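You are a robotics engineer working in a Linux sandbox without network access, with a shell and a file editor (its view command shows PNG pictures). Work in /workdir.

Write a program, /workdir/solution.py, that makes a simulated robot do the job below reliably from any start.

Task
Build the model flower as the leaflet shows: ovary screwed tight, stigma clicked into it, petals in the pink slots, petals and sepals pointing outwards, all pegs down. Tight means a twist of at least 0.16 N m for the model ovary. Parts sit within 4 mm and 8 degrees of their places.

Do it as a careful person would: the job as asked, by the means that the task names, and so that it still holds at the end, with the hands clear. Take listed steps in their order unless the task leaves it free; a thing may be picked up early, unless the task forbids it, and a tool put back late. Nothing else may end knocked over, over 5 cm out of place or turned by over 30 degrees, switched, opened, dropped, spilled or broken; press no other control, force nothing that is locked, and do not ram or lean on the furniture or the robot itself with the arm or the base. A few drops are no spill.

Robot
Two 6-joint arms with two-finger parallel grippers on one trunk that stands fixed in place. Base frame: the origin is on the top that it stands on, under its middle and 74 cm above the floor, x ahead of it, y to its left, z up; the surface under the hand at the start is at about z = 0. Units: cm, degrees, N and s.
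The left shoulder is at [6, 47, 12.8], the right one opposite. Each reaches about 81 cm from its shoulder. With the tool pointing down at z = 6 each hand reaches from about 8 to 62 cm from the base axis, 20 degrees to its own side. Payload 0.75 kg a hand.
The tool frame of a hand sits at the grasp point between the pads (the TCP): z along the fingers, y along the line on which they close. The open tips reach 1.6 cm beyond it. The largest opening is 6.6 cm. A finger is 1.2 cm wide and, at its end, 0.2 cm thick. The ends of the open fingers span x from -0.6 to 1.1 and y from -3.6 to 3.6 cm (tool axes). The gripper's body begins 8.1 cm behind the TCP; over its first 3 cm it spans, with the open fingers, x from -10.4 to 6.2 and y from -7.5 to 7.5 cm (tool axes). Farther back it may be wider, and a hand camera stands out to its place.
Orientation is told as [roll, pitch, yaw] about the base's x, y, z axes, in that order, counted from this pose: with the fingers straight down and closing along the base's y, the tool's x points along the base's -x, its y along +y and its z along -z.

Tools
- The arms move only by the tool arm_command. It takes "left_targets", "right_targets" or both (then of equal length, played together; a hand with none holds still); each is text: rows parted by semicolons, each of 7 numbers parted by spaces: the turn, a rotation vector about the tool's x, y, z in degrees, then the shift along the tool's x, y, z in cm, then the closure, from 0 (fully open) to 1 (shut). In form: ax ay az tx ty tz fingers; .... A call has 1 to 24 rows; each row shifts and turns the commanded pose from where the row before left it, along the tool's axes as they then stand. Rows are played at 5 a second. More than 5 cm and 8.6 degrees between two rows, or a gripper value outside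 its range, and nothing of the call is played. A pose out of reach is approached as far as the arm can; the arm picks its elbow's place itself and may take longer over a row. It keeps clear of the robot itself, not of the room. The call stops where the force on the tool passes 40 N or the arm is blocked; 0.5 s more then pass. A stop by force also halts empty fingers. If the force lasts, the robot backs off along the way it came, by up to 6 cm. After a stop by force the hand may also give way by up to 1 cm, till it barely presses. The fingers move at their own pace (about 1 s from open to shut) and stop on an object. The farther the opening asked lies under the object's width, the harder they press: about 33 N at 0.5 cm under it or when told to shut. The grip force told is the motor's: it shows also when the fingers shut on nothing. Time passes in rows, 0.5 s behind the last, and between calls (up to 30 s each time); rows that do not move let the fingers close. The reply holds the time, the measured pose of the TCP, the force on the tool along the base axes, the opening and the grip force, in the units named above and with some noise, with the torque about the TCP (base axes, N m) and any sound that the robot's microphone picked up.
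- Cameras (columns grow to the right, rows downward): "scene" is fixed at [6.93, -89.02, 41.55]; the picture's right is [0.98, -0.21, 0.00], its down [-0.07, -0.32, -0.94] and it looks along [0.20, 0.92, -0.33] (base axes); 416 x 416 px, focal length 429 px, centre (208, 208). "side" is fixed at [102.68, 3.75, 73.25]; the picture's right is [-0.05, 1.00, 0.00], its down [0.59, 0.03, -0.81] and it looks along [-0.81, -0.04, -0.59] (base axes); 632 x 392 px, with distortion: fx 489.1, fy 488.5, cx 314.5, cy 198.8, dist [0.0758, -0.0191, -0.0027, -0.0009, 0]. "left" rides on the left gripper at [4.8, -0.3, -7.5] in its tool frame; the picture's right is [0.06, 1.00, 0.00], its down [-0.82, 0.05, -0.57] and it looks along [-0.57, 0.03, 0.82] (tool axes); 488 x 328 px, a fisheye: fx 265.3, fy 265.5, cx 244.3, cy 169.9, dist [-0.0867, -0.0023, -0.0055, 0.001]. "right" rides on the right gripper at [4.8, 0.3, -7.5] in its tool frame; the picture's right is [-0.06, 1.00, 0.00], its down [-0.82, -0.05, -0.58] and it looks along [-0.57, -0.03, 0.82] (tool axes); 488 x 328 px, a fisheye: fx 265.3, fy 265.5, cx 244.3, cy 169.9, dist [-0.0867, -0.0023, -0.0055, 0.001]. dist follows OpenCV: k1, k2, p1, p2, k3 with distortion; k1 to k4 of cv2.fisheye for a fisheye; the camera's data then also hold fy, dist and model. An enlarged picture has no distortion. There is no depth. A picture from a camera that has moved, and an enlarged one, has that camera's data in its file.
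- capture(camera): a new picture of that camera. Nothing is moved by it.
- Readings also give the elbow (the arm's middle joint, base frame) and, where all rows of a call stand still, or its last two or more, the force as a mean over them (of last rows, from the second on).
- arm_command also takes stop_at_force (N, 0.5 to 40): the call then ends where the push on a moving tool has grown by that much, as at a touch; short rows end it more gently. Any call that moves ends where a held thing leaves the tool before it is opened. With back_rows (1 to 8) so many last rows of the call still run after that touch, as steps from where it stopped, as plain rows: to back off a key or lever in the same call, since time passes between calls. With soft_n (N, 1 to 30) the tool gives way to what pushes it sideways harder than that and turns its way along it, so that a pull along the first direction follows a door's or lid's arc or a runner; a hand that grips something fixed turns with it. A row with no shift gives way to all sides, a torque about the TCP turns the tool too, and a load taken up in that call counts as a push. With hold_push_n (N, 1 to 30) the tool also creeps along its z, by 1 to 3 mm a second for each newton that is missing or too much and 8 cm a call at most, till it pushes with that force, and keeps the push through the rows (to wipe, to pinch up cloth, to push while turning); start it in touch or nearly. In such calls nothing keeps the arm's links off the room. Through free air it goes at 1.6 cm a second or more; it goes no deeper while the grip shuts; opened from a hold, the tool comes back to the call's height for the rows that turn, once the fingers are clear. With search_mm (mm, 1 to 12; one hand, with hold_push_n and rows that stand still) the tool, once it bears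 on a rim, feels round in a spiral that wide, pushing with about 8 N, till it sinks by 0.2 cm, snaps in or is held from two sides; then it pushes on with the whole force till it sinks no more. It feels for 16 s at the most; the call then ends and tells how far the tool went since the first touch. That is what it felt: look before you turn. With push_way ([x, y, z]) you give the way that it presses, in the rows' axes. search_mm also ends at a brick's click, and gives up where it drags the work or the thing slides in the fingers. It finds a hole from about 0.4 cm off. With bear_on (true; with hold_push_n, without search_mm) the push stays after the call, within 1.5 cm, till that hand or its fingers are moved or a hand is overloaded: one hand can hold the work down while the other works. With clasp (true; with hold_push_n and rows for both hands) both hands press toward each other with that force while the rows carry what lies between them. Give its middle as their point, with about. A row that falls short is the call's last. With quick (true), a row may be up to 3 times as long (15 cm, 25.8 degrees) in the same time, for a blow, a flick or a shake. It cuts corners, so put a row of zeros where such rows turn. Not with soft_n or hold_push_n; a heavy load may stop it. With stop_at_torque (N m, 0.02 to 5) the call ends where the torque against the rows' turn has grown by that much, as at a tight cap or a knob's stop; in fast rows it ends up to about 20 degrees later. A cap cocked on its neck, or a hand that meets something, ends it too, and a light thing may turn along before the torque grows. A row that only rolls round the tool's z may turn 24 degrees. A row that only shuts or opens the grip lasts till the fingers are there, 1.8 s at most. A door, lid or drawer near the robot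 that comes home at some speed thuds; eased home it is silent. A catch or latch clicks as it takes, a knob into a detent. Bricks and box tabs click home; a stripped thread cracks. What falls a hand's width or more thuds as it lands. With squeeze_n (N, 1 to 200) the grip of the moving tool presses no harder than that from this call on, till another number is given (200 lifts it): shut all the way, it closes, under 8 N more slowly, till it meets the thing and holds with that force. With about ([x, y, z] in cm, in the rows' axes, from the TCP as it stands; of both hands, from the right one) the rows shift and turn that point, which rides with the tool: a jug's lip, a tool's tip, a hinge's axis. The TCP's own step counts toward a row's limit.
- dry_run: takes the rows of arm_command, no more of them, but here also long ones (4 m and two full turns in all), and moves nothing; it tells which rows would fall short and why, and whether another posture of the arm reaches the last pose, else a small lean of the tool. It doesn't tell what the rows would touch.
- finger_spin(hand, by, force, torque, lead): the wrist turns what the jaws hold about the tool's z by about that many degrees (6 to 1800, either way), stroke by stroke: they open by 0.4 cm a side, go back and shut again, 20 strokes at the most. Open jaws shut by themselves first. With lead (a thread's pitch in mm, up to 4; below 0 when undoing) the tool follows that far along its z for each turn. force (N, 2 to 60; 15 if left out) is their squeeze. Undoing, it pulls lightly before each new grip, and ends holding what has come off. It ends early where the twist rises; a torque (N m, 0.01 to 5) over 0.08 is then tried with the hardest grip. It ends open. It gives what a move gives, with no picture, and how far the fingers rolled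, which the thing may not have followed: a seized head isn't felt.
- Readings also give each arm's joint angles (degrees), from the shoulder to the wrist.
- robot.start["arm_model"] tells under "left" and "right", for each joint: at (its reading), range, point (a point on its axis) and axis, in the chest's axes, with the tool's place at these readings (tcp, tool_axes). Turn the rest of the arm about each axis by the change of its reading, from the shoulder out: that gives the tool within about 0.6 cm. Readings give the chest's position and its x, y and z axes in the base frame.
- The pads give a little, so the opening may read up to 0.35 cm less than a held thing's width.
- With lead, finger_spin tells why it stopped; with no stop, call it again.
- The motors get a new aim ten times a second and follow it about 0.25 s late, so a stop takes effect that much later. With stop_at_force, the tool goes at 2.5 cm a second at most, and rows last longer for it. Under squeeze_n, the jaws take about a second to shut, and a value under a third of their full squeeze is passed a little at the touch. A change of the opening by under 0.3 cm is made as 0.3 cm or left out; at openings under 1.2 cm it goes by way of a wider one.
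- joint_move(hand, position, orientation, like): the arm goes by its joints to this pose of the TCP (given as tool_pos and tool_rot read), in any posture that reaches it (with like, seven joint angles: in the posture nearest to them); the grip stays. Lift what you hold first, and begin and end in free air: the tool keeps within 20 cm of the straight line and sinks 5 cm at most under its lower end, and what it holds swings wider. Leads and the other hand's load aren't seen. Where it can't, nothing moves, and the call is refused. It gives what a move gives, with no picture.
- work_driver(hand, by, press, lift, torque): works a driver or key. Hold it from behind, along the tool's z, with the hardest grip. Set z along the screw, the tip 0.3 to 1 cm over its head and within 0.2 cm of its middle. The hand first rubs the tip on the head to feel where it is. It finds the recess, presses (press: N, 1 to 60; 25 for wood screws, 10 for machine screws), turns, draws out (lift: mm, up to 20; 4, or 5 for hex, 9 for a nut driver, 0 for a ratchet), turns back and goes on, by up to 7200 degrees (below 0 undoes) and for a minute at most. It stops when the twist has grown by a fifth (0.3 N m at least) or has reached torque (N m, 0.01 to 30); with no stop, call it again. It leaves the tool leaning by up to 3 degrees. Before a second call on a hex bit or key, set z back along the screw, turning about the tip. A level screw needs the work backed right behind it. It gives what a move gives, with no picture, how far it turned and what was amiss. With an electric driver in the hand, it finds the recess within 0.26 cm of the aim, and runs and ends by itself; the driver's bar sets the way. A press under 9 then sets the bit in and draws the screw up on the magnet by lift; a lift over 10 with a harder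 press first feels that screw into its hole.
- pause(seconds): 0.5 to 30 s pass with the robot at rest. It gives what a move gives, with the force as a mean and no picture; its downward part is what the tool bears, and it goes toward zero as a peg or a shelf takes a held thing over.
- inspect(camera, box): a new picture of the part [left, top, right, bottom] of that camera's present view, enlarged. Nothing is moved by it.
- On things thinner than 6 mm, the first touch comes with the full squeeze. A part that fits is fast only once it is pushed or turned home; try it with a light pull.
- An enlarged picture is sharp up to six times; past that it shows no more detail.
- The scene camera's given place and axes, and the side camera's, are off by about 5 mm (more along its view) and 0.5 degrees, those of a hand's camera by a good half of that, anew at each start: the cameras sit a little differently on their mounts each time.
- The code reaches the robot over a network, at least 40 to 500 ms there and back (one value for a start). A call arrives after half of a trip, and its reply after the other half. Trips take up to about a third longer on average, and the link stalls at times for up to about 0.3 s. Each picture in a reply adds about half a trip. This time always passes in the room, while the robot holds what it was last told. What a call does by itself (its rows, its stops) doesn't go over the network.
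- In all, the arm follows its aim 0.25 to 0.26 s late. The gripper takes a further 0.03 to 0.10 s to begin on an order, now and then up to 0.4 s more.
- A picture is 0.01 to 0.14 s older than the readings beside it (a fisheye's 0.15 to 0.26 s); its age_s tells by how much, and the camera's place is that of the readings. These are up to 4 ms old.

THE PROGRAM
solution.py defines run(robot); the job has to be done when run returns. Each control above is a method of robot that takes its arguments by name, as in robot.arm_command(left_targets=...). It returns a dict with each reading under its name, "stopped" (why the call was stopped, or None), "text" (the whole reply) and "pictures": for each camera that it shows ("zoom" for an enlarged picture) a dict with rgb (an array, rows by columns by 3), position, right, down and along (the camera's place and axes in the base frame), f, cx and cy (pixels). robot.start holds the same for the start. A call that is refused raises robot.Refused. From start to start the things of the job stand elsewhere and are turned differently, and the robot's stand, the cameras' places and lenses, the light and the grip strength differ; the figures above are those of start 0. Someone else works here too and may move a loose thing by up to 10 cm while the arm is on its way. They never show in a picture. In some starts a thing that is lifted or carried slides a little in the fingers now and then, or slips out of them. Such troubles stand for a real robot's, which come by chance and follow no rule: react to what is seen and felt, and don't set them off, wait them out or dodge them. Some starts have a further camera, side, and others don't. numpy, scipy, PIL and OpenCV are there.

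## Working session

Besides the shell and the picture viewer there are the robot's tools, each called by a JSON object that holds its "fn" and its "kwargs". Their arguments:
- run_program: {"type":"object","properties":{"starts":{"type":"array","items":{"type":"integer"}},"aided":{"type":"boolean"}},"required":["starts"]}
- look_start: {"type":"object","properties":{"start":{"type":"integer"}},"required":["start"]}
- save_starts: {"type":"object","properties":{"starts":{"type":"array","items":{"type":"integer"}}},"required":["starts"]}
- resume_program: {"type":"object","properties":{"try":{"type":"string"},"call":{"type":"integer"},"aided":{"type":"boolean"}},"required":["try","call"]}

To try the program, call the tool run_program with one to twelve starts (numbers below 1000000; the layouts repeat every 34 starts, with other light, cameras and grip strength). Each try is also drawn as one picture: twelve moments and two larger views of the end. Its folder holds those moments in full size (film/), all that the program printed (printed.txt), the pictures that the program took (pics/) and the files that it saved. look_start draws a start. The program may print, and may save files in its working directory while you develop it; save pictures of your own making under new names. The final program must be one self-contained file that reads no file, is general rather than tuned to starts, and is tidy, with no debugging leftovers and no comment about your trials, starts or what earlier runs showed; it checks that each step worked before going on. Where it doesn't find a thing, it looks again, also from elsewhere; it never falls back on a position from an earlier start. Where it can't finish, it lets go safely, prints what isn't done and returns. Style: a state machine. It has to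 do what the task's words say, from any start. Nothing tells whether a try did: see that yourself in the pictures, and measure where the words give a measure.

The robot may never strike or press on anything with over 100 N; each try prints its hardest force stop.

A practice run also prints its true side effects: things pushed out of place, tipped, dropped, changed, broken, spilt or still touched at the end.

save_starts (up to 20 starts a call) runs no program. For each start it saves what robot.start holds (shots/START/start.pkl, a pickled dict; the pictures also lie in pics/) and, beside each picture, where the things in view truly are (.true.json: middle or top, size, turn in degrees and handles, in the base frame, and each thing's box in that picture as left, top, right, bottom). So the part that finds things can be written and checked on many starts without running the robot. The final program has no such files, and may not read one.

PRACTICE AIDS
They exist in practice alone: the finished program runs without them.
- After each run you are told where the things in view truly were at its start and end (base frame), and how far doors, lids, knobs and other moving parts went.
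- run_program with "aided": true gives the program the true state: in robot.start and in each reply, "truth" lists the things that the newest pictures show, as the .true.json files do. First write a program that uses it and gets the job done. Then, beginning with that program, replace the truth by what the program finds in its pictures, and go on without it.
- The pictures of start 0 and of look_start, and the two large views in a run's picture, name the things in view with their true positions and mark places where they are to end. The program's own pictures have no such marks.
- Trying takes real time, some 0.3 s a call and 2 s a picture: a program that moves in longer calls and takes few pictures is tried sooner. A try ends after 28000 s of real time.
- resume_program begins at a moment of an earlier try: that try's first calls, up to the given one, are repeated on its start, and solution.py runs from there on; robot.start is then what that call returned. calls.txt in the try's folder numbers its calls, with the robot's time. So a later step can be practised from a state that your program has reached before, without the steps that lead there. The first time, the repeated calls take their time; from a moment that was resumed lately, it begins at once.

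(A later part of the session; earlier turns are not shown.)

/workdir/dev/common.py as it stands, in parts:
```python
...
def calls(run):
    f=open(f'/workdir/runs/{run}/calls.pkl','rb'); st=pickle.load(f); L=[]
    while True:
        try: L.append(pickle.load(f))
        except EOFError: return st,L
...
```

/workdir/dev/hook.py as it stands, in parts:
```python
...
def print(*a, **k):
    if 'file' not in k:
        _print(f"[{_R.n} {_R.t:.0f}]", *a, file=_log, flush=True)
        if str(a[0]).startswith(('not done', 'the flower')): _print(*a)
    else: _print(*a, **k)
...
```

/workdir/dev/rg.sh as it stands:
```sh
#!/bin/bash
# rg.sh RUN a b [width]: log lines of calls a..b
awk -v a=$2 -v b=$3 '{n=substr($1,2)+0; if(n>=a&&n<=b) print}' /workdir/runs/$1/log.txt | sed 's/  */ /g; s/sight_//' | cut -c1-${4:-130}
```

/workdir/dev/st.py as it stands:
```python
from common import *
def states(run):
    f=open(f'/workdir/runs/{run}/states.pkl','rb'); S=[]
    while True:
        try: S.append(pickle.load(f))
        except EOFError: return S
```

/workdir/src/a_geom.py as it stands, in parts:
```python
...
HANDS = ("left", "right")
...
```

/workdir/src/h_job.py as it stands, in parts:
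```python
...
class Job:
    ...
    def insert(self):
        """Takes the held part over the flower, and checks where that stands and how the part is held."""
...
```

```bash
cd /workdir && dev/rg.sh 041_start236 224 426 170 | grep -v -E 'ALIGN|WITHDRAW|INSERT|SEAT$' | head -90
```

```text
[224 377] stand True pic 58 q 0.98 t 0.97 seen 0.69 n1 [-0.01 0.01 -0.04 0.17 -0.08 -0.1 ]
[224 377] fitted sepal True pic 58 q 0.90 t 0.90 seen 0.81 n1 [ 0.04 -0.03 0.15 -0.51 2.38 0.12]
[224 377] CHOOSE
[224 377] FETCH petal [38.9 35.3 1.5] [-0.3 0. 1. ] left 0/40 6.17 
[227 384] part pic 59 q 0.99 t 0.99 seen 1.00 n1 [-0.16 0.02 0.12 -0.2 1.11 0.3 ]
[230 389] trim 1 True [-0.23 -0.33 0.15 0.1 0.1 -0.37] -> [-0.02 -0.09 0.26 -0.64 -0.41 0.01]
[231 390] trim 0 True [-0.04 -0.14 0.02 -0.01 0.14 -0.13] -> [-0.04 -0.14 0.02 -0.01 0.14 -0.13]
[233 394] opening 1.03
[233 394] CARRY
[234 394] held True pic 60 q 0.98 t 0.98 seen 0.46 n1 [ 0.05 0.02 0.02 0.27 -0.64 0.12]
[236 398] held True pic 61 q 0.84 t 0.84 seen 0.43 n1 [ 0.01 0.01 -0.01 -0.08 0.29 0.03]
[236 398] stand True pic 61 q 1.00 t 1.00 seen 0.20 n1 [-0. -0.05 -0.07 -0.18 0.1 -0.09]
[238 401] held False pic 62 q 0.60 t 0.60 seen 0.15 n31 [-0.01 0. -0. 0. 0.45 0. ]
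[238 401] stand True pic 62 q 0.92 t 0.92 seen 0.14 n1 [ 0.03 0.04 0.02 -0.31 -0.15 -0.05]
[244 408] trim 6 False [ 0.48 -0.34 -0.09 0.89 -0.18 -0.26] -> [ 0.31 -0.34 0.57 0.39 0.46 0.32]
[245 408] held False pic 63 q 0.50 t 0.50 seen 0.12 n31 [ 0. -0. 0. 0.01 0.01 -0.03]
[245 408] stand True pic 63 q 0.87 t 0.87 seen 0.11 n1 [ 0.03 0.04 -0.01 -0.06 -0.09 0.01]
[251 415] trim 6 False [ 0.31 -0.29 0.57 0.38 0.36 0.34] -> [ 0.08 -0.14 0.68 0.52 1.64 0.96]
[252 415] held False pic 64 q 0.55 t 0.55 seen 0.12 n31 [-0.01 -0. -0. 0.07 -0.16 -0.03]
[252 415] stand True pic 64 q 0.85 t 0.85 seen 0.10 n1 [-0.02 -0. 0.01 0.02 0.08 0.06]
[258 422] trim 6 False [ 0.06 -0.15 0.69 0.49 1.73 1.01] -> [ 0.13 -0.1 0.75 -0.01 1.69 1.16]
[259 422] held False pic 65 q 0.50 t 0.50 seen 0.12 n31 [-0. 0. -0.01 -0.03 0.41 0.01]
[259 422] stand True pic 65 q 0.79 t 0.79 seen 0.10 n1 [-0. -0.01 -0.01 -0.04 0. -0.03]
[265 429] trim 6 False [ 0.12 -0.11 0.74 -0.04 1.67 1.13] -> [ 0.14 -0.18 0.66 -0.12 1.86 0.67]
[266 431] petal seated 1.13
[269 435] held True pic 66 q 0.92 t 0.92 seen 0.42 n1 [ 0.01 -0. 0. 0.03 -0.3 -0. ]
[269 435] stand True pic 66 q 0.98 t 0.98 seen 0.16 n1 [ 0. -0.09 -0.02 0.03 0.05 -0.08]
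[271 437] held False pic 67 q 0.60 t 0.60 seen 0.15 n31 [ 0.17 0.01 -0.01 0.02 30.55 -0.02]
[271 437] stand True pic 67 q 0.90 t 0.90 seen 0.11 n1 [ 0.03 0.1 0.02 -0.05 -0.11 -0.03]
[277 444] trim 6 False [0.17 0.1 0.05 0.36 0.31 0.66] -> [ 0.08 -0.19 0.7 0.35 1.29 1.26]
[278 444] held False pic 68 q 0.45 t 0.45 seen 0.13 n31 [-0.63 -0.01 -0. 0.43 2.98 -0.18]
[278 444] stand True pic 68 q 0.85 t 0.85 seen 0.10 n1 [-0.01 0.03 -0.01 -0.08 -0.01 -0.04]
[284 451] trim 6 False [ 0.06 -0.17 0.69 0.49 1.37 1.22] -> [ 0.14 -0.24 0.61 0.17 1.2 0.98]
[285 451] held False pic 69 q 0.50 t 0.50 seen 0.12 n31 [ 0.01 -0. 0.01 0.07 0.05 -0. ]
[285 451] stand True pic 69 q 0.97 t 0.97 seen 0.11 n1 [-0.02 -0.02 0.01 0.04 -0.04 0.07]
[291 458] trim 6 False [ 0.14 -0.26 0.62 0.23 1.18 1.05] -> [ 0.1 -0.2 0.6 0.64 1.45 1.54]
[292 458] held False pic 70 q 0.50 t 0.50 seen 0.12 n31 [-0.05 0. 0.55 -0.05 -1.92 0.06]
[292 458] stand True pic 70 q 0.90 t 0.90 seen 0.11 n1 [0. 0. 0. 0.01 0.01 0.12]
[298 465] trim 6 False [ 0.11 -0.18 0.6 0.43 1.34 1.66] -> [ 0.25 -0.48 0.52 -0.46 0.31 0.5 ]
[299 466] petal seated 1.4
[302 470] held True pic 71 q 0.88 t 0.88 seen 0.41 n1 [ 0. 0. -0.02 0.13 0.09 0.03]
[302 470] stand True pic 71 q 0.97 t 0.97 seen 0.14 n1 [-0.01 -0.08 -0.02 0.03 0.06 -0.09]
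[304 472] held False pic 72 q 0.55 t 0.55 seen 0.15 n31 [ 0.15 -0.01 -0.01 -0.12 30.38 -0.17]
[304 472] stand True pic 72 q 0.89 t 0.89 seen 0.10 n1 [ 0.03 0.07 0.05 0.02 -0.05 0.17]
[310 479] trim 6 False [ 0.31 -0.46 0.54 -0.68 -0.27 0.39] -> [ 0.17 -0.39 0.56 -0.54 0.41 0.41]
[311 479] held False pic 73 q 0.55 t 0.55 seen 0.15 n31 [ 0.14 0. -0.01 -0.11 30.25 -0.18]
[311 479] stand True pic 73 q 0.88 t 0.88 seen 0.09 n1 [-0.01 -0. -0.02 0.01 -0.02 -0.18]
[317 485] trim 6 False [ 0.16 -0.41 0.54 -0.52 0.39 0.23] -> [ 0.17 -0.4 0.54 -0.52 0.39 0.23]
[318 485] held False pic 74 q 0.55 t 0.55 seen 0.15 n31 [ 0.13 0. -0.01 -0.09 30.34 -0.14]
[318 485] stand True pic 74 q 0.92 t 0.92 seen 0.09 n1 [-0.01 -0. 0. -0. 0.01 0.03]
[324 492] trim 6 False [ 0.17 -0.4 0.54 -0.53 0.4 0.26] -> [ 0.2 -0.27 0.64 -0.3 0.39 0.54]
[325 492] held False pic 75 q 0.45 t 0.45 seen 0.12 n31 [ 0.1 -0. 0.05 0.07 -0.39 0.05]
[325 492] stand True pic 75 q 0.92 t 0.92 seen 0.10 n1 [ 0.01 -0. -0.01 0.01 0.01 0.04]
[331 499] trim 6 False [ 0.21 -0.26 0.63 -0.3 0.41 0.59] -> [ 0.2 -0.22 0.73 0.1 1.53 0.66]
[332 501] petal seated 1.17
[335 504] held True pic 76 q 0.91 t 0.91 seen 0.42 n1 [ 0.01 0. -0. 0.33 -0.05 -0.11]
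[335 504] stand True pic 76 q 0.95 t 0.95 seen 0.16 n1 [-0.03 -0.05 -0.02 0.02 0.04 0.07]
[337 507] held False pic 77 q 0.85 t 0.85 seen 0.23 n31 [-0.14 0.01 0.55 -0.11 30.22 -0.12]
[337 507] stand True pic 77 q 0.87 t 0.87 seen 0.11 n1 [ 0.03 0.03 0.01 -0.02 -0.09 -0. ]
[343 514] trim 6 False [ 0.25 -0.66 0.52 -0.92 -0.23 0.05] -> [ 0.17 -0.32 0.51 -0.21 0.71 0.81]
[344 514] held False pic 78 q 0.45 t 0.45 seen 0.11 n31 [ 0.44 0. -0.1 -0.44 1.77 0.12]
[344 514] stand True pic 78 q 0.96 t 0.96 seen 0.09 n1 [ 0.01 0.03 0.02 -0.05 0.05 0.02]
[350 520] trim 6 False [ 0.16 -0.29 0.54 -0.28 0.72 0.82] -> [ 0.12 -0.25 0.55 0.65 1.31 0.94]
[351 520] held False pic 79 q 0.40 t 0.40 seen 0.12 n31 [-0.11 0.01 0.53 -0.14 0.62 0.17]
[351 520] stand True pic 79 q 0.96 t 0.96 seen 0.09 n1 [-0.02 -0.02 -0.02 -0.01 0.06 -0.06]
[357 527] trim 6 False [ 0.12 -0.29 0.53 0.62 1.35 0.88] -> [ 0.17 -0.11 0.66 0.53 1.17 1.03]
[358 527] held False pic 80 q 0.40 t 0.40 seen 0.11 n31 [ 0.61 0.01 0. -0.46 0.46 0.07]
[358 527] stand True pic 80 q 0.88 t 0.88 seen 0.10 n1 [-0.01 0. -0. -0.02 -0.03 0.03]
[364 534] trim 6 False [ 0.16 -0.11 0.66 0.53 1.14 1.06] -> [ 0.23 -0.56 0.51 -0.8 0.65 0.11]
[365 536] petal seated 1.42
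[368 540] held True pic 81 q 0.86 t 0.86 seen 0.43 n1 [-0.01 0. 0.01 -0.02 2.25 0.06]
[368 540] stand True pic 81 q 0.97 t 0.96 seen 0.15 n1 [-0.01 -0.06 0.02 0.04 0.09 -0.11]
[370 542] held False pic 82 q 0.50 t 0.50 seen 0.13 n31 [-0.51 -0.01 0.66 0.16 -0.35 0.08]
[370 542] stand True pic 82 q 0.94 t 0.94 seen 0.13 n1 [ 0.03 0.03 0.01 0.01 -0.1 0.07]
[376 549] trim 6 False [ 0.43 -0.56 0.48 -1.07 -0.54 0.2 ] -> [ 0.16 -0.28 0.77 0.17 0.82 0.97]
[377 549] held False pic 83 q 0.45 t 0.45 seen 0.12 n31 [-0.03 0.01 0.57 -0.58 -1.34 0.12]
[377 549] stand True pic 83 q 0.92 t 0.92 seen 0.09 n1 [-0.01 0.03 -0.03 -0.02 -0.04 0. ]
[383 555] trim 6 False [ 0.14 -0.26 0.74 0.38 0.9 0.98] -> [ 0.15 -0.28 0.71 0.19 0.93 1.17]
[384 555] held False pic 84 q 0.45 t 0.45 seen 0.12 n31 [ 0.01 -0. 0.01 0.06 0.33 -0.03]
[384 555] stand True pic 84 q 0.85 t 0.85 seen 0.10 n1 [0.01 0. 0. 0.01 0.02 0.05]
[390 562] trim 6 False [ 0.15 -0.27 0.71 0.18 0.96 1.22] -> [ 0.12 -0.23 0.68 0.44 1.33 1.49]
[391 562] held False pic 85 q 0.45 t 0.45 seen 0.12 n31 [-0.05 -0. 0.55 -0.07 -1.67 0.16]
[391 562] stand True pic 85 q 0.86 t 0.86 seen 0.11 n1 [-0.01 -0.01 0. 0. 0.03 0.03]
[397 569] trim 6 False [ 0.12 -0.23 0.68 0.43 1.36 1.52] -> [ 0.17 -0.24 0.69 -0. 0.89 0.85]
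[400 574] petal seated 0.22
[402 576] VERIFY
[403 576] stand True pic 86 q 0.82 t 0.79 seen 0.58 n1 [ 0.11 0.36 0.15 -0.72 0.65 0.68]
[403 576] fitted petal True pic 86 q 0.60 t 0.60 seen 0.22 n1 [-0. 0.02 0. 0.3 2.12 0.12]
[403 576] CHOOSE
[403 576] FETCH petal [30.4 11.6 2.7] [-0.1 -0. 1. ] right 0/30 0.8 
```

```bash
cd /workdir && python3 dev/q1.py 040_start193 292 298 | cut -c1-200 | head -12; python3 dev/q1.py 041_start236 236 266 | cut -c1-200; cat dev/q1.py
```

```text
293 left 1 [ 62.4  39.4  50.  -16.   63.2  34.1] [39.5, -6.4, 15.46] [0.7, -2.2, -1.0] None []
294 left 1 [ 62.4  39.4  49.8 -16.2  63.7  34.1] [39.52, -6.22, 15.49] [-1.3, 3.9, -0.7] None []
295 left 1 [ 62.4  39.8  49.8 -16.4  63.6  34.1] [39.62, -6.3, 15.15] [-2.4, 7.2, -1.8] None []
296 left 1 [ 62.4  39.9  49.8 -16.5  63.9  34.7] [39.59, -6.19, 15.05] [-1.5, 3.3, -2.3] None []
297 left 1 [ 62.4  39.9  49.7 -16.2  63.8  34.6] [39.51, -6.29, 15.13] [-2.5, 4.2, -1.5] None []
298 left 1 [ 62.4  39.9  49.7 -16.4  63.2  34.1] [39.63, -6.46, 15.24] [0.4, -2.7, 1.2] None []
align 236 aim [ 70.37  47.67  26.94 -37.97  80.61  65.24] read [ 70.08  45.77  33.17 -37.28  78.35  66.21]
seat 265 aim [ 70.72  47.16  39.6  -42.57  72.54  70.17] read [ 70.38  47.61  42.46 -42.06  71.54  70.75]
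withdraw 266 aim [ 70.72  49.58  39.6  -42.57  72.54  70.17] read [ 70.51  47.56  43.23 -43.04  70.8   71.49]
237 left 6 [ 70.   47.3  40.6 -39.5  73.5  69.9] [38.74, -7.39, 15.26] [-1.2, 3.9, 0.3] None []
239 left 1 [ 70.   47.4  40.9 -40.1  72.7  70. ] [38.9, -7.52, 15.24] [1.3, -2.2, 2.0] None []
240 left 1 [ 70.   47.4  40.9 -40.5  72.5  70.4] [38.99, -7.55, 15.29] [0.0, -0.1, 0.3] None []
241 left 1 [ 70.   47.4  42.  -41.   71.5  70.5] [39.06, -7.56, 14.82] [1.1, -2.1, 1.2] None []
242 left 1 [ 70.   47.4  42.4 -41.   71.   70.5] [39.04, -7.68, 14.65] [3.4, -9.1, -0.6] None []
243 left 1 [ 70.   45.9  43.9 -41.2  70.3  71.7] [38.97, -7.51, 15.45] [2.3, -10.8, -0.1] None []
244 left 3 [ 70.   47.4  42.1 -40.4  72.1  70.2] [38.87, -7.42, 14.6] [-2.2, 7.4, -1.2] None []
246 left 1 [ 70.   47.4  42.7 -40.9  71.   70.3] [39.0, -7.61, 14.41] [2.1, -4.7, 1.5] None []
247 left 1 [ 70.1  46.6  43.5 -41.4  70.7  72. ] [39.01, -7.47, 14.93] [3.4, -9.0, 0.4] None []
248 left 1 [ 70.1  46.5  44.3 -41.4  69.8  70.8] [38.99, -7.58, 14.58] [1.2, -1.1, 1.7] None []
249 left 3 [ 70.1  47.4  42.3 -40.6  71.9  69.7] [38.89, -7.47, 14.56] [-1.8, 6.2, -0.9] None []
250 left 1 [ 70.1  47.1  43.4 -41.4  70.8  71.3] [38.98, -7.53, 14.46] [5.0, -11.0, 0.3] None []
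251 left 1 [ 70.2  46.9  43.8 -41.8  70.3  71.1] [39.02, -7.57, 14.48] [3.2, -9.6, 1.8] None []
253 left 1 [ 70.2  46.1  44.4 -41.7  70.   71.5] [38.92, -7.5, 15.0] [4.8, -10.3, 0.5] None []
254 left 3 [ 70.2  46.9  42.8 -40.9  72.2  70. ] [38.78, -7.27, 14.78] [-1.7, 5.6, 1.5] None []
255 left 1 [ 70.2  47.6  41.8 -41.1  72.5  70. ] [38.9, -7.41, 14.63] [-0.8, 3.2, -1.1] None []
256 left 1 [ 70.2  47.6  41.9 -41.2  72.   70.4] [38.94, -7.54, 14.67] [0.5, 0.3, 1.3] None []
257 left 1 [ 70.2  47.6  42.3 -41.6  71.7  70.4] [38.97, -7.54, 14.53] [3.6, -8.0, 0.6] None []
258 left 1 [ 70.2  47.5  42.7 -41.7  71.1  70.3] [38.96, -7.64, 14.42] [3.0, -2.9, -1.7] None []
260 left 1 [ 70.3  46.9  44.  -42.2  70.4  72.5] [38.92, -7.56, 14.43] [5.6, -13.1, -1.1] None []
261 left 3 [ 70.4  47.4  42.  -41.6  72.9  70.5] [38.8, -7.22, 14.78] [-0.7, 5.0, 2.1] None []
262 left 2 [ 70.4  47.7  41.6 -41.5  72.6  69.8] [38.85, -7.45, 14.74] [-0.8, 0.7, 1.5] None []
263 left 1 [ 70.4  47.7  42.3 -41.9  71.7  70.5] [38.92, -7.6, 14.53] [1.7, -6.9, 1.7] None []
264 left 1 [ 70.4  47.7  42.4 -42.   71.6  70.7] [38.93, -7.59, 14.51] [3.6, -9.7, 1.6] None []
265 left 1 [ 70.4  47.7  42.3 -42.   71.7  70.7] [38.93, -7.59, 14.51] [0.3, -2.0, -0.8] None []
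266 left 6 [ 70.5  47.6  43.1 -42.9  70.8  71.4] [38.99, -7.66, 14.35] [-2.0, 5.4, 7.9] None []
import sys; sys.path.insert(0,'dev')
from st import *
np.set_printoptions(precision=2)
run=sys.argv[1]; a,b=int(sys.argv[2]),int(sys.argv[3])
S=states(run); st,L=calls(run)
for i,(n,d) in enumerate(S):
    if a<=d['n']<=b:
        x=d['arms'][d['arm']]; print(n,d['n'],'aim',x['aim'],'read',x['read'])
h=d['arm']
for k in range(a,b):
    n,kw,o=L[k]
    if n=='joint_move': print(k+1,'JM',o if isinstance(o,str) else np.delete(o[kw['hand']+'_joint angles'],2))
    if n=='arm_command' and isinstance(o,dict):
        h='left' if 'left_targets' in kw else 'right'
        print(k+1,h,len(kw[h+'_targets'].split(';')),np.delete(o[h+'_joint angles'],2),o[h+'_tool_pos'],o[h+'_wrist_force'],o['stopped'], [l[50:130] for l in o['text'].splitlines() if 'short' in l or 'reach' in l])
```

```bash
cd /workdir && cat > dev/t74.py <<'E'
import sys; sys.path.insert(0,'/workdir/dev')
from st import *
np.set_printoptions(precision=2,floatmode='fixed')
run=sys.argv[1]; a,b=int(sys.argv[2]),int(sys.argv[3]); h=sys.argv[4]
for n,d in states(run):
    if a<=d['n']<=b:
        x=d['arms'][h]; print(f"{n:9s}",d['n'],'read',x['read'].round(0),'read-aim',x['read']-x['aim'],'lag+',x['lags'][1][:3],'lag-',x['lags'][-1][:3])
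E
python3 dev/t74.py 041_start236 50 570 left | awk '!s[$5$6$7$8$9]++' | cut -c1-200 | head -50; python3 dev/q1.py 041_start236 224 237 | tail -12 | cut -c1-200
```

```text
choose    51 read [ 10.00 -32.00 112.00  -2.00 102.00  10.00] read-aim [ 0.10  0.69  0.16  0.10 -0.50 -0.44] lag+ [-0.05  0.10  0.24] lag- [-0.03 -0.48 -0.28]
carry     59 read [ 39.00  31.00  81.00  19.00  57.00 -61.00] read-aim [-0.04  1.97  1.14  0.08  0.07 -0.63] lag+ [-0.09 -0.01  0.32] lag- [-0.04 -0.40  0.02]
align     62 read [ 54.00  27.00  81.00  47.00  39.00 111.00] read-aim [ 0.03  0.26  0.44 -0.26  0.12  0.23] lag+ [ 0.05 -0.12  0.35] lag- [ 0.00 -0.43  0.03]
seat      65 read [ 53.00  28.00  81.00  46.00  39.00 113.00] read-aim [ 0.01  0.35  0.71  0.14  0.04 -0.31] lag+ [ 0.06 -0.16  0.35] lag- [ 0.02 -0.45  0.03]
verify    70 read [ 50.00  22.00  86.00  46.00  42.00 111.00] read-aim [ 0.09  2.02 -0.08  0.04  0.09 -0.24] lag+ [ 0.04 -0.11  0.18] lag- [-0.05 -0.27 -0.02]
screw     80 read [  9.00 -33.00 112.00  -3.00 102.00   9.00] read-aim [-1.14  0.37  0.67  0.23 -0.62 -1.28] lag+ [-0.04 -0.16  0.33] lag- [-0.33 -0.43  0.03]
carry     233 read [   1.00    4.00  122.00   24.00   59.00 -103.00] read-aim [-0.51  1.49  1.29  0.15 -0.34 -1.47] lag+ [-0.45  0.32  0.08] lag- [-0.52 -0.07  0.08]
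align     236 read [ 70.00  46.00  33.00 -37.00  78.00  66.00] read-aim [-0.29 -1.90  6.23  0.69 -2.26  0.97] lag+ [-0.30  0.04  0.16] lag- [-0.47 -0.15  0.36]
seat      265 read [ 70.00  48.00  42.00 -42.00  72.00  71.00] read-aim [-0.34  0.44  2.86  0.51 -0.99  0.58] lag+ [-0.28 -1.20  1.20] lag- [-0.40 -1.20  1.20]
withdraw  266 read [ 71.00  48.00  43.00 -43.00  71.00  71.00] read-aim [-0.20 -2.01  3.63 -0.47 -1.73  1.32] lag+ [-0.28 -1.20  1.20] lag- [-0.40 -1.20  1.20]
insert    267 read [ 71.00  42.00  44.00 -43.00  71.00  71.00] read-aim [-0.30  1.13  2.89  0.28 -1.00  0.84] lag+ [-0.28 -1.20  1.20] lag- [-0.40 -1.20  1.20]
align     269 read [ 70.00  45.00  37.00 -38.00  77.00  67.00] read-aim [ 0.21 -2.17  7.07 -0.29 -2.66  2.08] lag+ [-0.25 -1.20  1.20] lag- [-0.29 -1.20  1.20]
seat      298 read [ 70.00  48.00  41.00 -40.00  73.00  69.00] read-aim [-0.25 -1.60  4.79 -0.50 -2.20  1.84] lag+ [-0.23 -1.20  1.20] lag- [-0.23 -1.20  1.20]
insert    300 read [ 70.00  42.00  44.00 -40.00  73.00  69.00] read-aim [-0.23  0.70  4.47  0.05 -1.43  1.16] lag+ [-0.23 -1.20  1.20] lag- [-0.23 -1.20  1.20]
align     302 read [ 70.00  46.00  35.00 -38.00  78.00  66.00] read-aim [ 0.32 -1.51  5.62 -0.31 -1.89  1.67] lag+ [-0.20 -1.20  1.20] lag- [-0.13 -1.20  1.20]
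seat      331 read [ 70.00  48.00  43.00 -42.00  71.00  71.00] read-aim [-0.06  0.28  3.96 -0.10 -1.95  1.15] lag+ [-0.20 -1.20  1.20] lag- [-0.11 -1.20  1.20]
insert    333 read [ 70.00  41.00  45.00 -42.00  71.00  71.00] read-aim [-0.13  0.70  4.11 -0.06 -1.24  1.42] lag+ [-0.20 -1.20  1.20] lag- [-0.11 -1.20  1.20]
seat      364 read [ 70.00  48.00  41.00 -41.00  74.00  70.00] read-aim [-0.10 -1.23  4.34 -0.29 -1.27  1.76] lag+ [-0.18 -1.20  1.20] lag- [-0.06 -1.20  1.20]
withdraw  365 read [ 70.00  49.00  40.00 -41.00  74.00  69.00] read-aim [-0.13 -1.31  3.00 -0.44 -1.11  1.03] lag+ [-0.18 -1.20  1.20] lag- [-0.06 -1.20  1.20]
insert    366 read [ 70.00  42.00  42.00 -41.00  73.00  69.00] read-aim [-0.08  0.25  4.56  0.15 -1.91  1.23] lag+ [-0.18 -1.20  1.20] lag- [-0.06 -1.20  1.20]
seat      397 read [ 71.00  48.00  42.00 -43.00  72.00  71.00] read-aim [-0.13  0.57  3.12  0.47 -1.37  0.51] lag+ [-0.13 -1.20  1.20] lag- [-0.06 -1.20  1.20]
verify    402 read [ 74.00  43.00  49.00 -45.00  74.00  73.00] read-aim [-0.50  1.32  2.45 -0.01 -1.54  0.88] lag+ [-0.16 -1.19  1.20] lag- [-0.07 -1.17  1.20]
carry     413 read [  9.00 -32.00 112.00  -2.00 103.00   7.00] read-aim [-1.25  0.57  0.90  0.08 -0.98 -1.36] lag+ [-0.24 -1.13  1.08] lag- [-0.35 -0.95  1.17]
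carry     435 read [ 76.00 -10.00 139.00 -36.00  59.00 112.00] read-aim [-0.39  0.59  1.78 -0.05 -1.35 -0.16] lag+ [-0.42 -0.31  0.76] lag- [-0.30 -0.56  0.99]
align     438 read [ 62.00  42.00  38.00   6.00  67.00 -19.00] read-aim [ 0.39 -1.24  5.79 -0.11 -2.65 -0.08] lag+ [-0.37 -0.59  0.84] lag- [-0.16 -0.64  1.20]
seat      467 read [ 62.00  41.00  50.00   7.00  55.00 -19.00] read-aim [-0.26  0.31  2.96  0.21 -0.94 -0.10] lag+ [-0.37 -1.20  1.20] lag- [-0.13 -1.20  1.20]
verify    472 read [ 61.00  34.00  59.00   7.00  54.00 -20.00] read-aim [ 0.03  1.24  2.20  0.40 -1.09 -0.56] lag+ [-0.38 -1.18  1.20] lag- [-0.18 -1.14  1.20]
carry     483 read [  46.00   11.00  112.00   19.00   73.00 -126.00] read-aim [-0.26  1.24  1.49  0.02 -0.44 -1.01] lag+ [-0.30 -0.21  0.55] lag- [-0.19 -0.40  0.86]
align     486 read [ 53.00  38.00  41.00  15.00  87.00 -61.00] read-aim [-0.48 -0.24  3.20  0.12 -1.07 -0.87] lag+ [-0.27 -0.46  0.63] lag- [-0.18 -0.47  1.14]
seat      515 read [ 53.00  44.00  41.00  14.00  87.00 -60.00] read-aim [-0.18 -0.74  3.41  0.07 -1.18 -0.69] lag+ [-0.21 -1.20  1.20] lag- [-0.16 -1.20  1.20]
verify    520 read [ 52.00  43.00  37.00  14.00  94.00 -59.00] read-aim [ 0.31  0.39  4.42 -0.33 -1.49 -0.82] lag+ [-0.19 -1.20  1.20] lag- [-0.10 -1.20  1.20]
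carry     531 read [ 36.00  16.00 101.00   8.00  74.00  50.00] read-aim [-0.46  1.30  1.93  0.13 -0.68 -1.01] lag+ [-0.50 -0.56  1.01] lag- [-0.44 -0.57  1.09]
align     535 read [  67.00   30.00   54.00   -7.00   81.00 -150.00] read-aim [-0.21  0.81  2.68  0.38 -1.21  0.17] lag+ [-0.30 -0.64  1.20] lag- [-0.38 -0.85  1.17]
seat      564 read [  67.00   35.00   55.00   -8.00   79.00 -151.00] read-aim [-0.26  0.87  2.67  0.20 -1.30  0.00] lag+ [-0.27 -1.16  1.20] lag- [-0.27 -1.20  1.20]
verify    569 read [  67.00   34.00   51.00   -9.00   87.00 -151.00] read-aim [-0.37  0.57  3.94  0.07 -1.64  0.23] lag+ [-0.21 -1.20  1.20] lag- [-0.25 -1.20  1.20]
insert 234 aim [   1.44    2.34  120.59   23.45   59.01 -101.74] read [   0.92    3.83  121.88   23.6    58.68 -103.22]
align 236 aim [ 70.37  47.67  26.94 -37.97  80.61  65.24] read [ 70.08  45.77  33.17 -37.28  78.35  66.21]
225 right 14 [  9.7 -32.4 111.6  -0.1 101.6  13.8] [23.88, -43.98, 26.98] [3.1, 0.4, 3.0] None []
226 left 10 [  -3.1    2.9  119.5   23.6   63.  -105.3] [38.07, 41.56, 7.77] [1.3, -0.7, 2.5] None []
228 left 1 [  -3.2    3.   119.6   23.8   63.  -105.8] [38.03, 41.63, 7.71] [0.3, -0.9, 1.3] None []
229 left 5 [  -0.8    5.4  122.    24.2   57.3 -104.9] [37.97, 40.54, 5.18] [1.2, 0.6, 1.9] None []
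230 left 1 [   0.     5.4  122.    23.3   57.3 -103.9] [37.79, 40.31, 5.08] [0.0, 0.5, -0.4] None []
231 left 5 [   0.9    7.2  123.5   25.4   53.6 -105.6] [37.79, 39.58, 3.48] [0.4, 0.1, 1.8] None []
232 left 1 [   0.9    7.3  123.7   25.6   53.5 -106. ] [37.69, 39.54, 3.42] [1.8, 1.1, 1.8] None []
233 left 6 [   1.     3.8  122.    23.5   58.6 -103.2] [37.49, 39.66, 6.06] [-0.6, -0.8, -3.0] None []
235 left 16 [ 70.1  45.7  33.2 -37.2  78.3  66.1] [38.27, -7.29, 20.7] [-3.0, 9.9, -2.9] None []
237 left 6 [ 70.   47.3  40.6 -39.5  73.5  69.9] [38.74, -7.39, 15.26] [-1.2, 3.9, 0.3] None []
```

```bash
cd /workdir && cat > dev/t75.py <<'E'
import sys; sys.path.insert(0,'/workdir/dev')
from st import *
import re
st,L=calls(sys.argv[1])
for k in range(int(sys.argv[2]),int(sys.argv[3])):
    n,kw,o=L[k]
    if n in('capture','inspect'): continue
    h='left' if 'left_targets' in kw or kw.get('hand')=='left' else 'right'
    print(k+1,n,h,len(kw.get(h+'_targets','').split(';')),{a:b for a,b in kw.items() if 'targets' not in a},np.delete(o[h+'_joint angles'],2),o[h+'_wrist_force'],'|',o['text'].splitlines()[0][:170])
E
python3 dev/t75.py 041_start236 62 82
cat > dev/t76.py <<'E'
import sys; sys.path.insert(0,'/workdir/dev')
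from st import *
for r in sorted(sum([glob.glob(f'/workdir/runs/{x}_start*') for x in sys.argv[1:]],[])):
    run=r.split('/')[-1]; S=states(run); out=[]
    for h in HANDS:
        m=np.array([max(np.abs(d['arms'][h]['lags'][w]).max() for w in (1,-1)) for n,d in S]); k=np.flatnonzero(m>1.15)
        out.append(f"{h} max {m.max():.2f} n{len(k):3d} from {S[k[0]][1]['n'] if len(k) else '':4}")
    txt=open(r+'/log.txt').read()
    print(run,*out,'failed trims',txt.count('trim 6 False'))
E
python3 dev/t76.py 037 039 040 041
```

```text
63 arm_command left 4 {'quick': False} [ 53.4  27.5  80.6  46.6  39.2 112.2] [-0.2, 2.3, 0.6] | t: 121.2
65 arm_command left 1 {} [ 53.4  27.8  80.6  46.4  39.1 112.6] [-1.2, 1.4, 0.7] | t: 122.5
66 arm_command left 6 {} [ 53.4  29.4  80.5  46.5  39.1 112.8] [-2.5, 7.0, 7.7] | t: 124.4
67 arm_command left 2 {} [ 53.3  29.4  80.4  46.7  39.3 112.4] [-6.3, 10.3, 12.4] | t: 125.5
68 arm_command left 3 {'quick': True} [ 53.3  29.4  80.4  46.4  39.6 112.5] [-0.8, 2.8, 2.7] | t: 126.8
69 arm_command left 1 {} [ 53.3  29.4  80.4  46.8  39.1 112.4] [0.3, -1.7, 0.8] | t: 127.9
70 arm_command left 6 {'quick': False} [ 50.2  22.3  86.   46.4  42.4 110.9] [4.1, -3.9, -1.4] | t: 129.9
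72 arm_command left 1 {} [ 50.2  22.2  86.   46.4  42.5 110.9] [-1.1, 0.0, -1.7] | t: 131.8
74 arm_command left 10 {'quick': True} [  9.  -32.8 112.4  -2.6 101.9   8.8] [1.9, -0.8, 1.5] | t: 135.0
75 arm_command right 17 {'quick': True} [  53.7   27.9   57.6    0.    95.4 -167.3] [5.1, 7.2, 3.2] | t: 139.1
76 arm_command right 7 {'quick': False} [  53.8   27.8   67.1   -0.3   85.7 -167.4] [0.4, 0.5, 1.6] | t: 141.2
77 arm_command right 1 {} [  53.8   27.8   67.1    0.1   85.8 -167.4] [1.2, 1.0, 0.1] | t: 142.2
78 arm_command right 1 {} [  53.8   27.8   67.1    0.5   85.8 -167.4] [-0.6, -0.2, -1.1] | t: 143.1
79 arm_command right 1 {'squeeze_n': 12} [  53.7   27.8   67.     0.6   85.8 -167.4] [0.8, 1.3, 0.9] | t: 145.8
80 arm_command right 21 {'quick': True, 'stop_at_torque': 0.1} [ 54.1  28.   67.1  -0.2  85.7 165.4] [-2.0, -3.2, 3.0] | t: 154.0
81 arm_command right 1 {} [ 54.1  28.4  67.1  -0.4  85.8 165.9] [0.3, -0.9, 0.4] | t: 155.1
037_start1019 left max 0.74 n  0 from      right max 0.79 n  0 from      failed trims 4
037_start128 left max 0.59 n  0 from      right max 0.87 n  0 from      failed trims 2
037_start129 left max 1.20 n 14 from  252 right max 1.20 n  5 from  501 failed trims 6
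037_start131 left max 1.20 n  1 from  112 right max 1.20 n 20 from  354 failed trims 1
037_start132 left max 0.73 n  0 from      right max 1.20 n  4 from  374 failed trims 2
037_start134 left max 0.56 n  0 from      right max 0.58 n  0 from      failed trims 1
037_start149 left max 0.63 n  0 from      right max 0.71 n  0 from      failed trims 1
037_start2027 left max 0.62 n  0 from      right max 1.01 n  0 from      failed trims 0
037_start2049 left max 1.20 n 64 from  271 right max 0.69 n  0 from      failed trims 6
037_start2057 left max 0.66 n  0 from      right max 1.20 n  8 from  357 failed trims 0
037_start2062 left max 0.85 n  0 from      right max 1.20 n 15 from  138 failed trims 16
037_start2071 left max 0.84 n  0 from      right max 1.02 n  0 from      failed trims 2
039_start136 left max 0.94 n  0 from      right max 0.97 n  0 from      failed trims 1
039_start137 left max 0.57 n  0 from      right max 1.16 n  3 from  214 failed trims 1
039_start138 left max 0.60 n  0 from      right max 1.13 n  0 from      failed trims 1
039_start139 left max 0.61 n  0 from      right max 0.99 n  0 from      failed trims 2
039_start142 left max 0.71 n  0 from      right max 0.99 n  0 from      failed trims 1
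039_start147 left max 0.60 n  0 from      right max 0.81 n  0 from      failed trims 2
039_start149 left max 0.54 n  0 from      right max 1.20 n  4 from  403 failed trims 1
039_start152 left max 0.72 n  0 from      right max 1.20 n 10 from  446 failed trims 0
039_start155 left max 1.10 n  0 from      right max 0.99 n  0 from      failed trims 6
039_start160 left max 0.51 n  0 from      right max 0.59 n  0 from      failed trims 2
039_start161 left max 0.66 n  0 from      right max 1.14 n  0 from      failed trims 0
039_start164 left max 0.86 n  0 from      right max 0.86 n  0 from      failed trims 3
040_start174 left max 0.60 n  0 from      right max 1.12 n  0 from      failed trims 0
040_start175 left max 0.89 n  0 from      right max 1.16 n  3 from  144 failed trims 1
040_start177 left max 0.67 n  0 from      right max 1.06 n  0 from      failed trims 4
040_start178 left max 0.82 n  0 from      right max 0.64 n  0 from      failed trims 0
040_start180 left max 0.91 n  0 from      right max 0.82 n  0 from      failed trims 1
040_start182 left max 0.89 n  0 from      right max 1.11 n  0 from      failed trims 5
040_start184 left max 1.05 n  0 from      right max 1.20 n 19 from  340 failed trims 1
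040_start185 left max 0.96 n  0 from      right max 1.20 n  4 from  472 failed trims 2
040_start188 left max 1.20 n  4 from   80 right max 1.20 n 48 from  230 failed trims 3
040_start190 left max 0.77 n  0 from      right max 1.20 n 16 from  394 failed trims 2
040_start193 left max 0.56 n  0 from      right max 1.20 n  5 from  467 failed trims 1
040_start201 left max 0.77 n  0 from      right max 0.62 n  0 from      failed trims 1
041_start185 left max 0.71 n  0 from      right max 0.78 n  0 from      failed trims 0
041_start204 left max 0.75 n  0 from      right max 0.50 n  0 from      failed trims 0
041_start206 left max 0.62 n  0 from      right max 0.59 n  0 from      failed trims 6
041_start213 left max 1.12 n  0 from      right max 0.92 n  0 from      failed trims 2
041_start219 left max 0.59 n  0 from      right max 0.49 n  0 from      failed trims 1
041_start220 left max 0.75 n  0 from      right max 0.74 n  0 from      failed trims 1
041_start222 left max 0.87 n  0 from      right max 1.18 n  1 from  491 failed trims 3
041_start227 left max 1.19 n  2 from  253 right max 1.20 n 13 from  423 failed trims 4
041_start228 left max 0.74 n  0 from      right max 1.06 n  0 from      failed trims 3
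041_start235 left max 0.71 n  0 from      right max 1.20 n  6 from  179 failed trims 4
041_start236 left max 1.20 n 88 from  265 right max 1.14 n  0 from      failed trims 33
041_start237 left max 0.83 n  0 from      right max 0.99 n  0 from      failed trims 3
```

```bash
cd /workdir && python3 - <<'E'
import sys; sys.path.insert(0,'/workdir/dev')
from st import *
np.set_printoptions(precision=2,floatmode='fixed')
st,L=calls('041_start236')
print(L[73][1]); print(L[73][2]['text'][:900]); print([k for k in L[73][2]])
for run in ('037_start129','037_start131','037_start2049','037_start2062','040_start184','040_start188','040_start190','041_start227','039_start152'):
    S=states(run)
    for h in HANDS:
        for n,d in S:
            x=d['arms'][h]
            if max(np.abs(x['lags'][w]).max() for w in (1,-1))>1.15:
                print(run,h,n,d['n'],x['read'].round(0),x['lags'][1],x['lags'][-1]); break
E
```

```text
{'left_targets': '-0.23732 -2.36330 7.94957 -1.01277 -0.72359 -2.80209 0.12121;-1.04638 -5.14203 14.95128 -2.69798 -0.31889 -5.77166 0.12121;-2.90825 -6.47389 15.82036 -3.89641 1.66453 -6.21532 0.12121;-5.51038 -6.50668 15.06695 -3.81629 4.38475 -5.81446 0.12121;-8.27554 -5.03504 13.82118 -2.16320 7.00749 -4.98709 0.12121;-9.72438 -1.89760 11.57682 0.88295 8.11939 -3.55304 0.12121;-7.18809 1.14711 7.12286 2.86684 5.61666 -1.45624 0.12121;-2.53221 1.00567 2.40238 1.55777 1.82863 -0.23940 0.12121;0.00000 0.00000 0.00000 0.00000 0.00000 0.00000 0.12121;0.00000 0.00000 0.00000 0.00000 0.00000 0.00000 0.12121', 'quick': True}
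t: 135.0
left_tool_pos: [23.66, 45.1, 26.74]
left_tool_rot: [2.7, 0.9, 0.4]
left_wrist_force: [1.9, -0.8, 1.5]
left_mean force: [2.0, -0.99, 1.72]
left_torque: [-0.05, -0.04, 0.04]
left_gripper_width: 5.81
left_finger_force: 0.1
left_joint angles: [9.0, -32.8, 0.0, 112.4, -2.6, 101.9, 8.8]
left_elbow: [-5.11, 48.79, 41.21]
right_tool_pos: [23.61, -43.74, 27.01]
right_tool_rot: [-0.5, 0.8, -4.1]
right_wrist_force: [0.3, -0.2, 0.3]
right_mean force: [0.77, -0.14, 0.46]
right_torque: [-0.01, -0.01, 0.02]
right_gripper_width: 6.61
right_finger_force: 0.0
right_joint angles: [10.8, -32.7, 0.0, 111.8, -0.3, 102.0, 14.8]
right_elbow: [-4.99, -49.1, 41.29]
left joints allow a turn about the tool's z of: [180.0, -160.0]
chest position: [-0.01, -0.0, 12.79]
chest axes: [[1.0, 0.0, 0.0], [0.0, 1.0, 0.0], [0.0, 0.0, 1.0]]
['stopped', 'text', 't', 'left_tool_pos', 'left_tool_rot', 'left_wrist_force', 'left_mean force', 'left_torque', 'left_gripper_width', 'left_finger_force', 'left_joint angles', 'left_elbow', 'right_tool_pos', 'right_tool_rot', 'right_wrist_force', 'right_mean force', 'right_torque', 'right_gripper_width', 'right_finger_force', 'right_joint angles', 'right_elbow', "left joints allow a turn about the tool's z of", 'chest position', 'chest axes', 'pictures']
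037_start129 left carry 252 [ 60.00 -19.00 143.00 -19.00  48.00  73.00] [-1.20 -0.51  0.19  0.08 -0.23 -1.20] [-0.95 -0.61  0.80  0.36 -0.07 -1.20]
037_start129 right align 501 [  58.00   23.00   43.00   -3.00  103.00 -150.00] [-0.07  0.75 -1.00 -0.09  0.84 -0.29] [ 0.08  0.47 -1.20  0.03  0.47 -0.10]
037_start131 left tighten 112 [ 62.00  50.00  28.00   3.00 103.00 109.00] [ 0.07  0.47 -0.44 -0.08  0.80 -0.11] [-0.02 -0.24 -1.20 -0.01 -0.01  0.06]
037_start131 right verify 354 [  59.00   31.00   38.00    2.00  105.00 -140.00] [ 0.10 -0.33  0.49  0.07 -0.48 -0.28] [-0.02 -0.50  1.17 -0.14 -0.51 -0.01]
037_start2049 left verify 271 [51.00 39.00 40.00  7.00 90.00 94.00] [ 0.01 -0.61  0.74  0.20 -0.58 -0.30] [-0.24 -0.45  1.17  0.20 -0.72 -0.25]
037_start2062 right seat 138 [66.00 45.00 36.00 -0.00 80.00  2.00] [-0.28  0.73 -1.16  0.15  0.49 -0.34] [-0.12  0.30 -0.54  0.20  0.70 -0.18]
040_start184 right seat 340 [ 54.00  32.00  46.00  14.00  89.00 -55.00] [ 0.06 -0.52  0.84 -0.05 -0.49 -0.35] [-0.17 -0.49  1.20 -0.04 -0.20 -0.07]
040_start188 left screw 80 [  60.00   51.00   27.00    1.00  102.00 -167.00] [ 0.03 -0.81  0.65 -0.32 -0.72 -0.04] [ 0.09 -0.68  1.18 -0.14 -0.49 -0.15]
040_start188 right carry 230 [ 14.00 -22.00 144.00   5.00  60.00  13.00] [ 0.25  0.17  0.46  0.09 -0.97  0.26] [ 0.04 -0.03  0.78 -0.03 -1.16  0.15]
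040_start190 right choose 394 [ 57.00  34.00  37.00   2.00 102.00   2.00] [ 0.05  0.50 -0.61 -0.24  0.73 -0.06] [ 0.21  0.23 -1.20 -0.23  0.46  0.06]
041_start227 left carry 253 [ 67.00 -17.00 144.00 -34.00  46.00  92.00] [-0.27 -0.44 -0.48  0.64  0.57 -1.19] [-0.07 -0.37 -0.34  1.00  0.50 -0.67]
041_start227 right verify 423 [ 58.00  38.00  27.00  -6.00 109.00  37.00] [ 0.01 -0.80  0.74  0.09 -0.53 -0.05] [-0.19 -0.30  1.20  0.06 -0.55 -0.13]
039_start152 right verify 446 [ 60.00  39.00  31.00   9.00  96.00 -40.00] [ 0.16 -0.85  0.98 -0.26 -0.34  0.01] [ 0.11 -0.84  1.20 -0.18 -0.42  0.25]
```

```bash
cd /workdir; sed -n 95,156p src/a_geom.py
```

```text
def heading(deg):
    return np.array([math.cos(math.radians(deg)), math.sin(math.radians(deg)), 0.0])


def azimuth(v):
    return math.degrees(math.atan2(v[1], v[0]))


def rot_y(deg):
    c, s = math.cos(math.radians(deg)), math.sin(math.radians(deg))
    return np.array([[c, 0, s], [0, 1, 0], [-s, 0, c]])


def rot_z(deg):
    c, s = math.cos(math.radians(deg)), math.sin(math.radians(deg))
    return np.array([[c, -s, 0], [s, c, 0], [0, 0, 1]])


# ---------------------------------------------------------------- kinematics

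class Chain:
    """Closed-form kinematics of one arm; joints: waist, shoulder, elbow, roll, pitch, spin."""

    def __init__(self, hand, start):
        model = start["arm_model"][hand]
        points = np.array(model["point"]) + start["chest position"]
        self.sign = 1 if hand == "right" else -1
        self.shoulder = points[1]
        self.upper = np.linalg.norm(points[3] - points[1])
        self.fore = np.linalg.norm(points[5] - points[3])
        self.tool = np.linalg.norm(np.array(model["tcp"]) - model["point"][5])
        rise = (points[3] - points[1]) @ rot_z(self.sign * model["at"][0])
        self.kink = math.degrees(math.atan2(rise[0], rise[2])) - model["at"][1]
        self.limits = np.delete(np.array(model["range"]), 2, axis=0)

    def links(self, q):
        """Elbow, wrist and the tool's pose."""
        waist = rot_z(self.sign * q[0])
        elbow = self.shoulder + self.upper * (waist @ rot_y(q[1] + self.kink))[:, 2]
        fore = waist @ rot_y(q[1] + q[2])
        wrist = elbow + self.fore * fore[:, 2]
        R = fore @ rot_z(self.sign * q[3]) @ rot_y(q[4]) @ rot_z(self.sign * q[5])
        return elbow, wrist, pose(R, wrist + self.tool * R[:, 2])

    def forward(self, q):
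        return self.links(q)[2]

    def inverse(self, T):
        """Joint angles with the elbow up, or None where the arm is too short."""
        d = T[:3, 3] - self.tool * T[:3, 2] - self.shoulder
        length = np.linalg.norm(d)
        cos = (length ** 2 - self.upper ** 2 - self.fore ** 2) / (2 * self.upper * self.fore)
        if abs(cos) >= 1:
            return None
        bend = math.acos(cos)
        lean = math.acos(d[2] / length) - math.atan2(self.fore * math.sin(bend), self.upper + self.fore * cos)
        waist, shoulder, elbow = azimuth(d), math.degrees(lean) - self.kink, math.degrees(bend) + self.kink
        W = (rot_z(waist) @ rot_y(shoulder + elbow)).T @ T[:3, :3]
        pitch = math.degrees(math.acos(min(1, max(-1, W[2, 2]))))
        roll = math.degrees(math.atan2(W[1, 2], W[0, 2]))
        spin = math.degrees(math.atan2(W[2, 1], -W[2, 0]))
        return np.array([self.sign * waist, shoulder, elbow, self.sign * roll, pitch, self.sign * spin])
```

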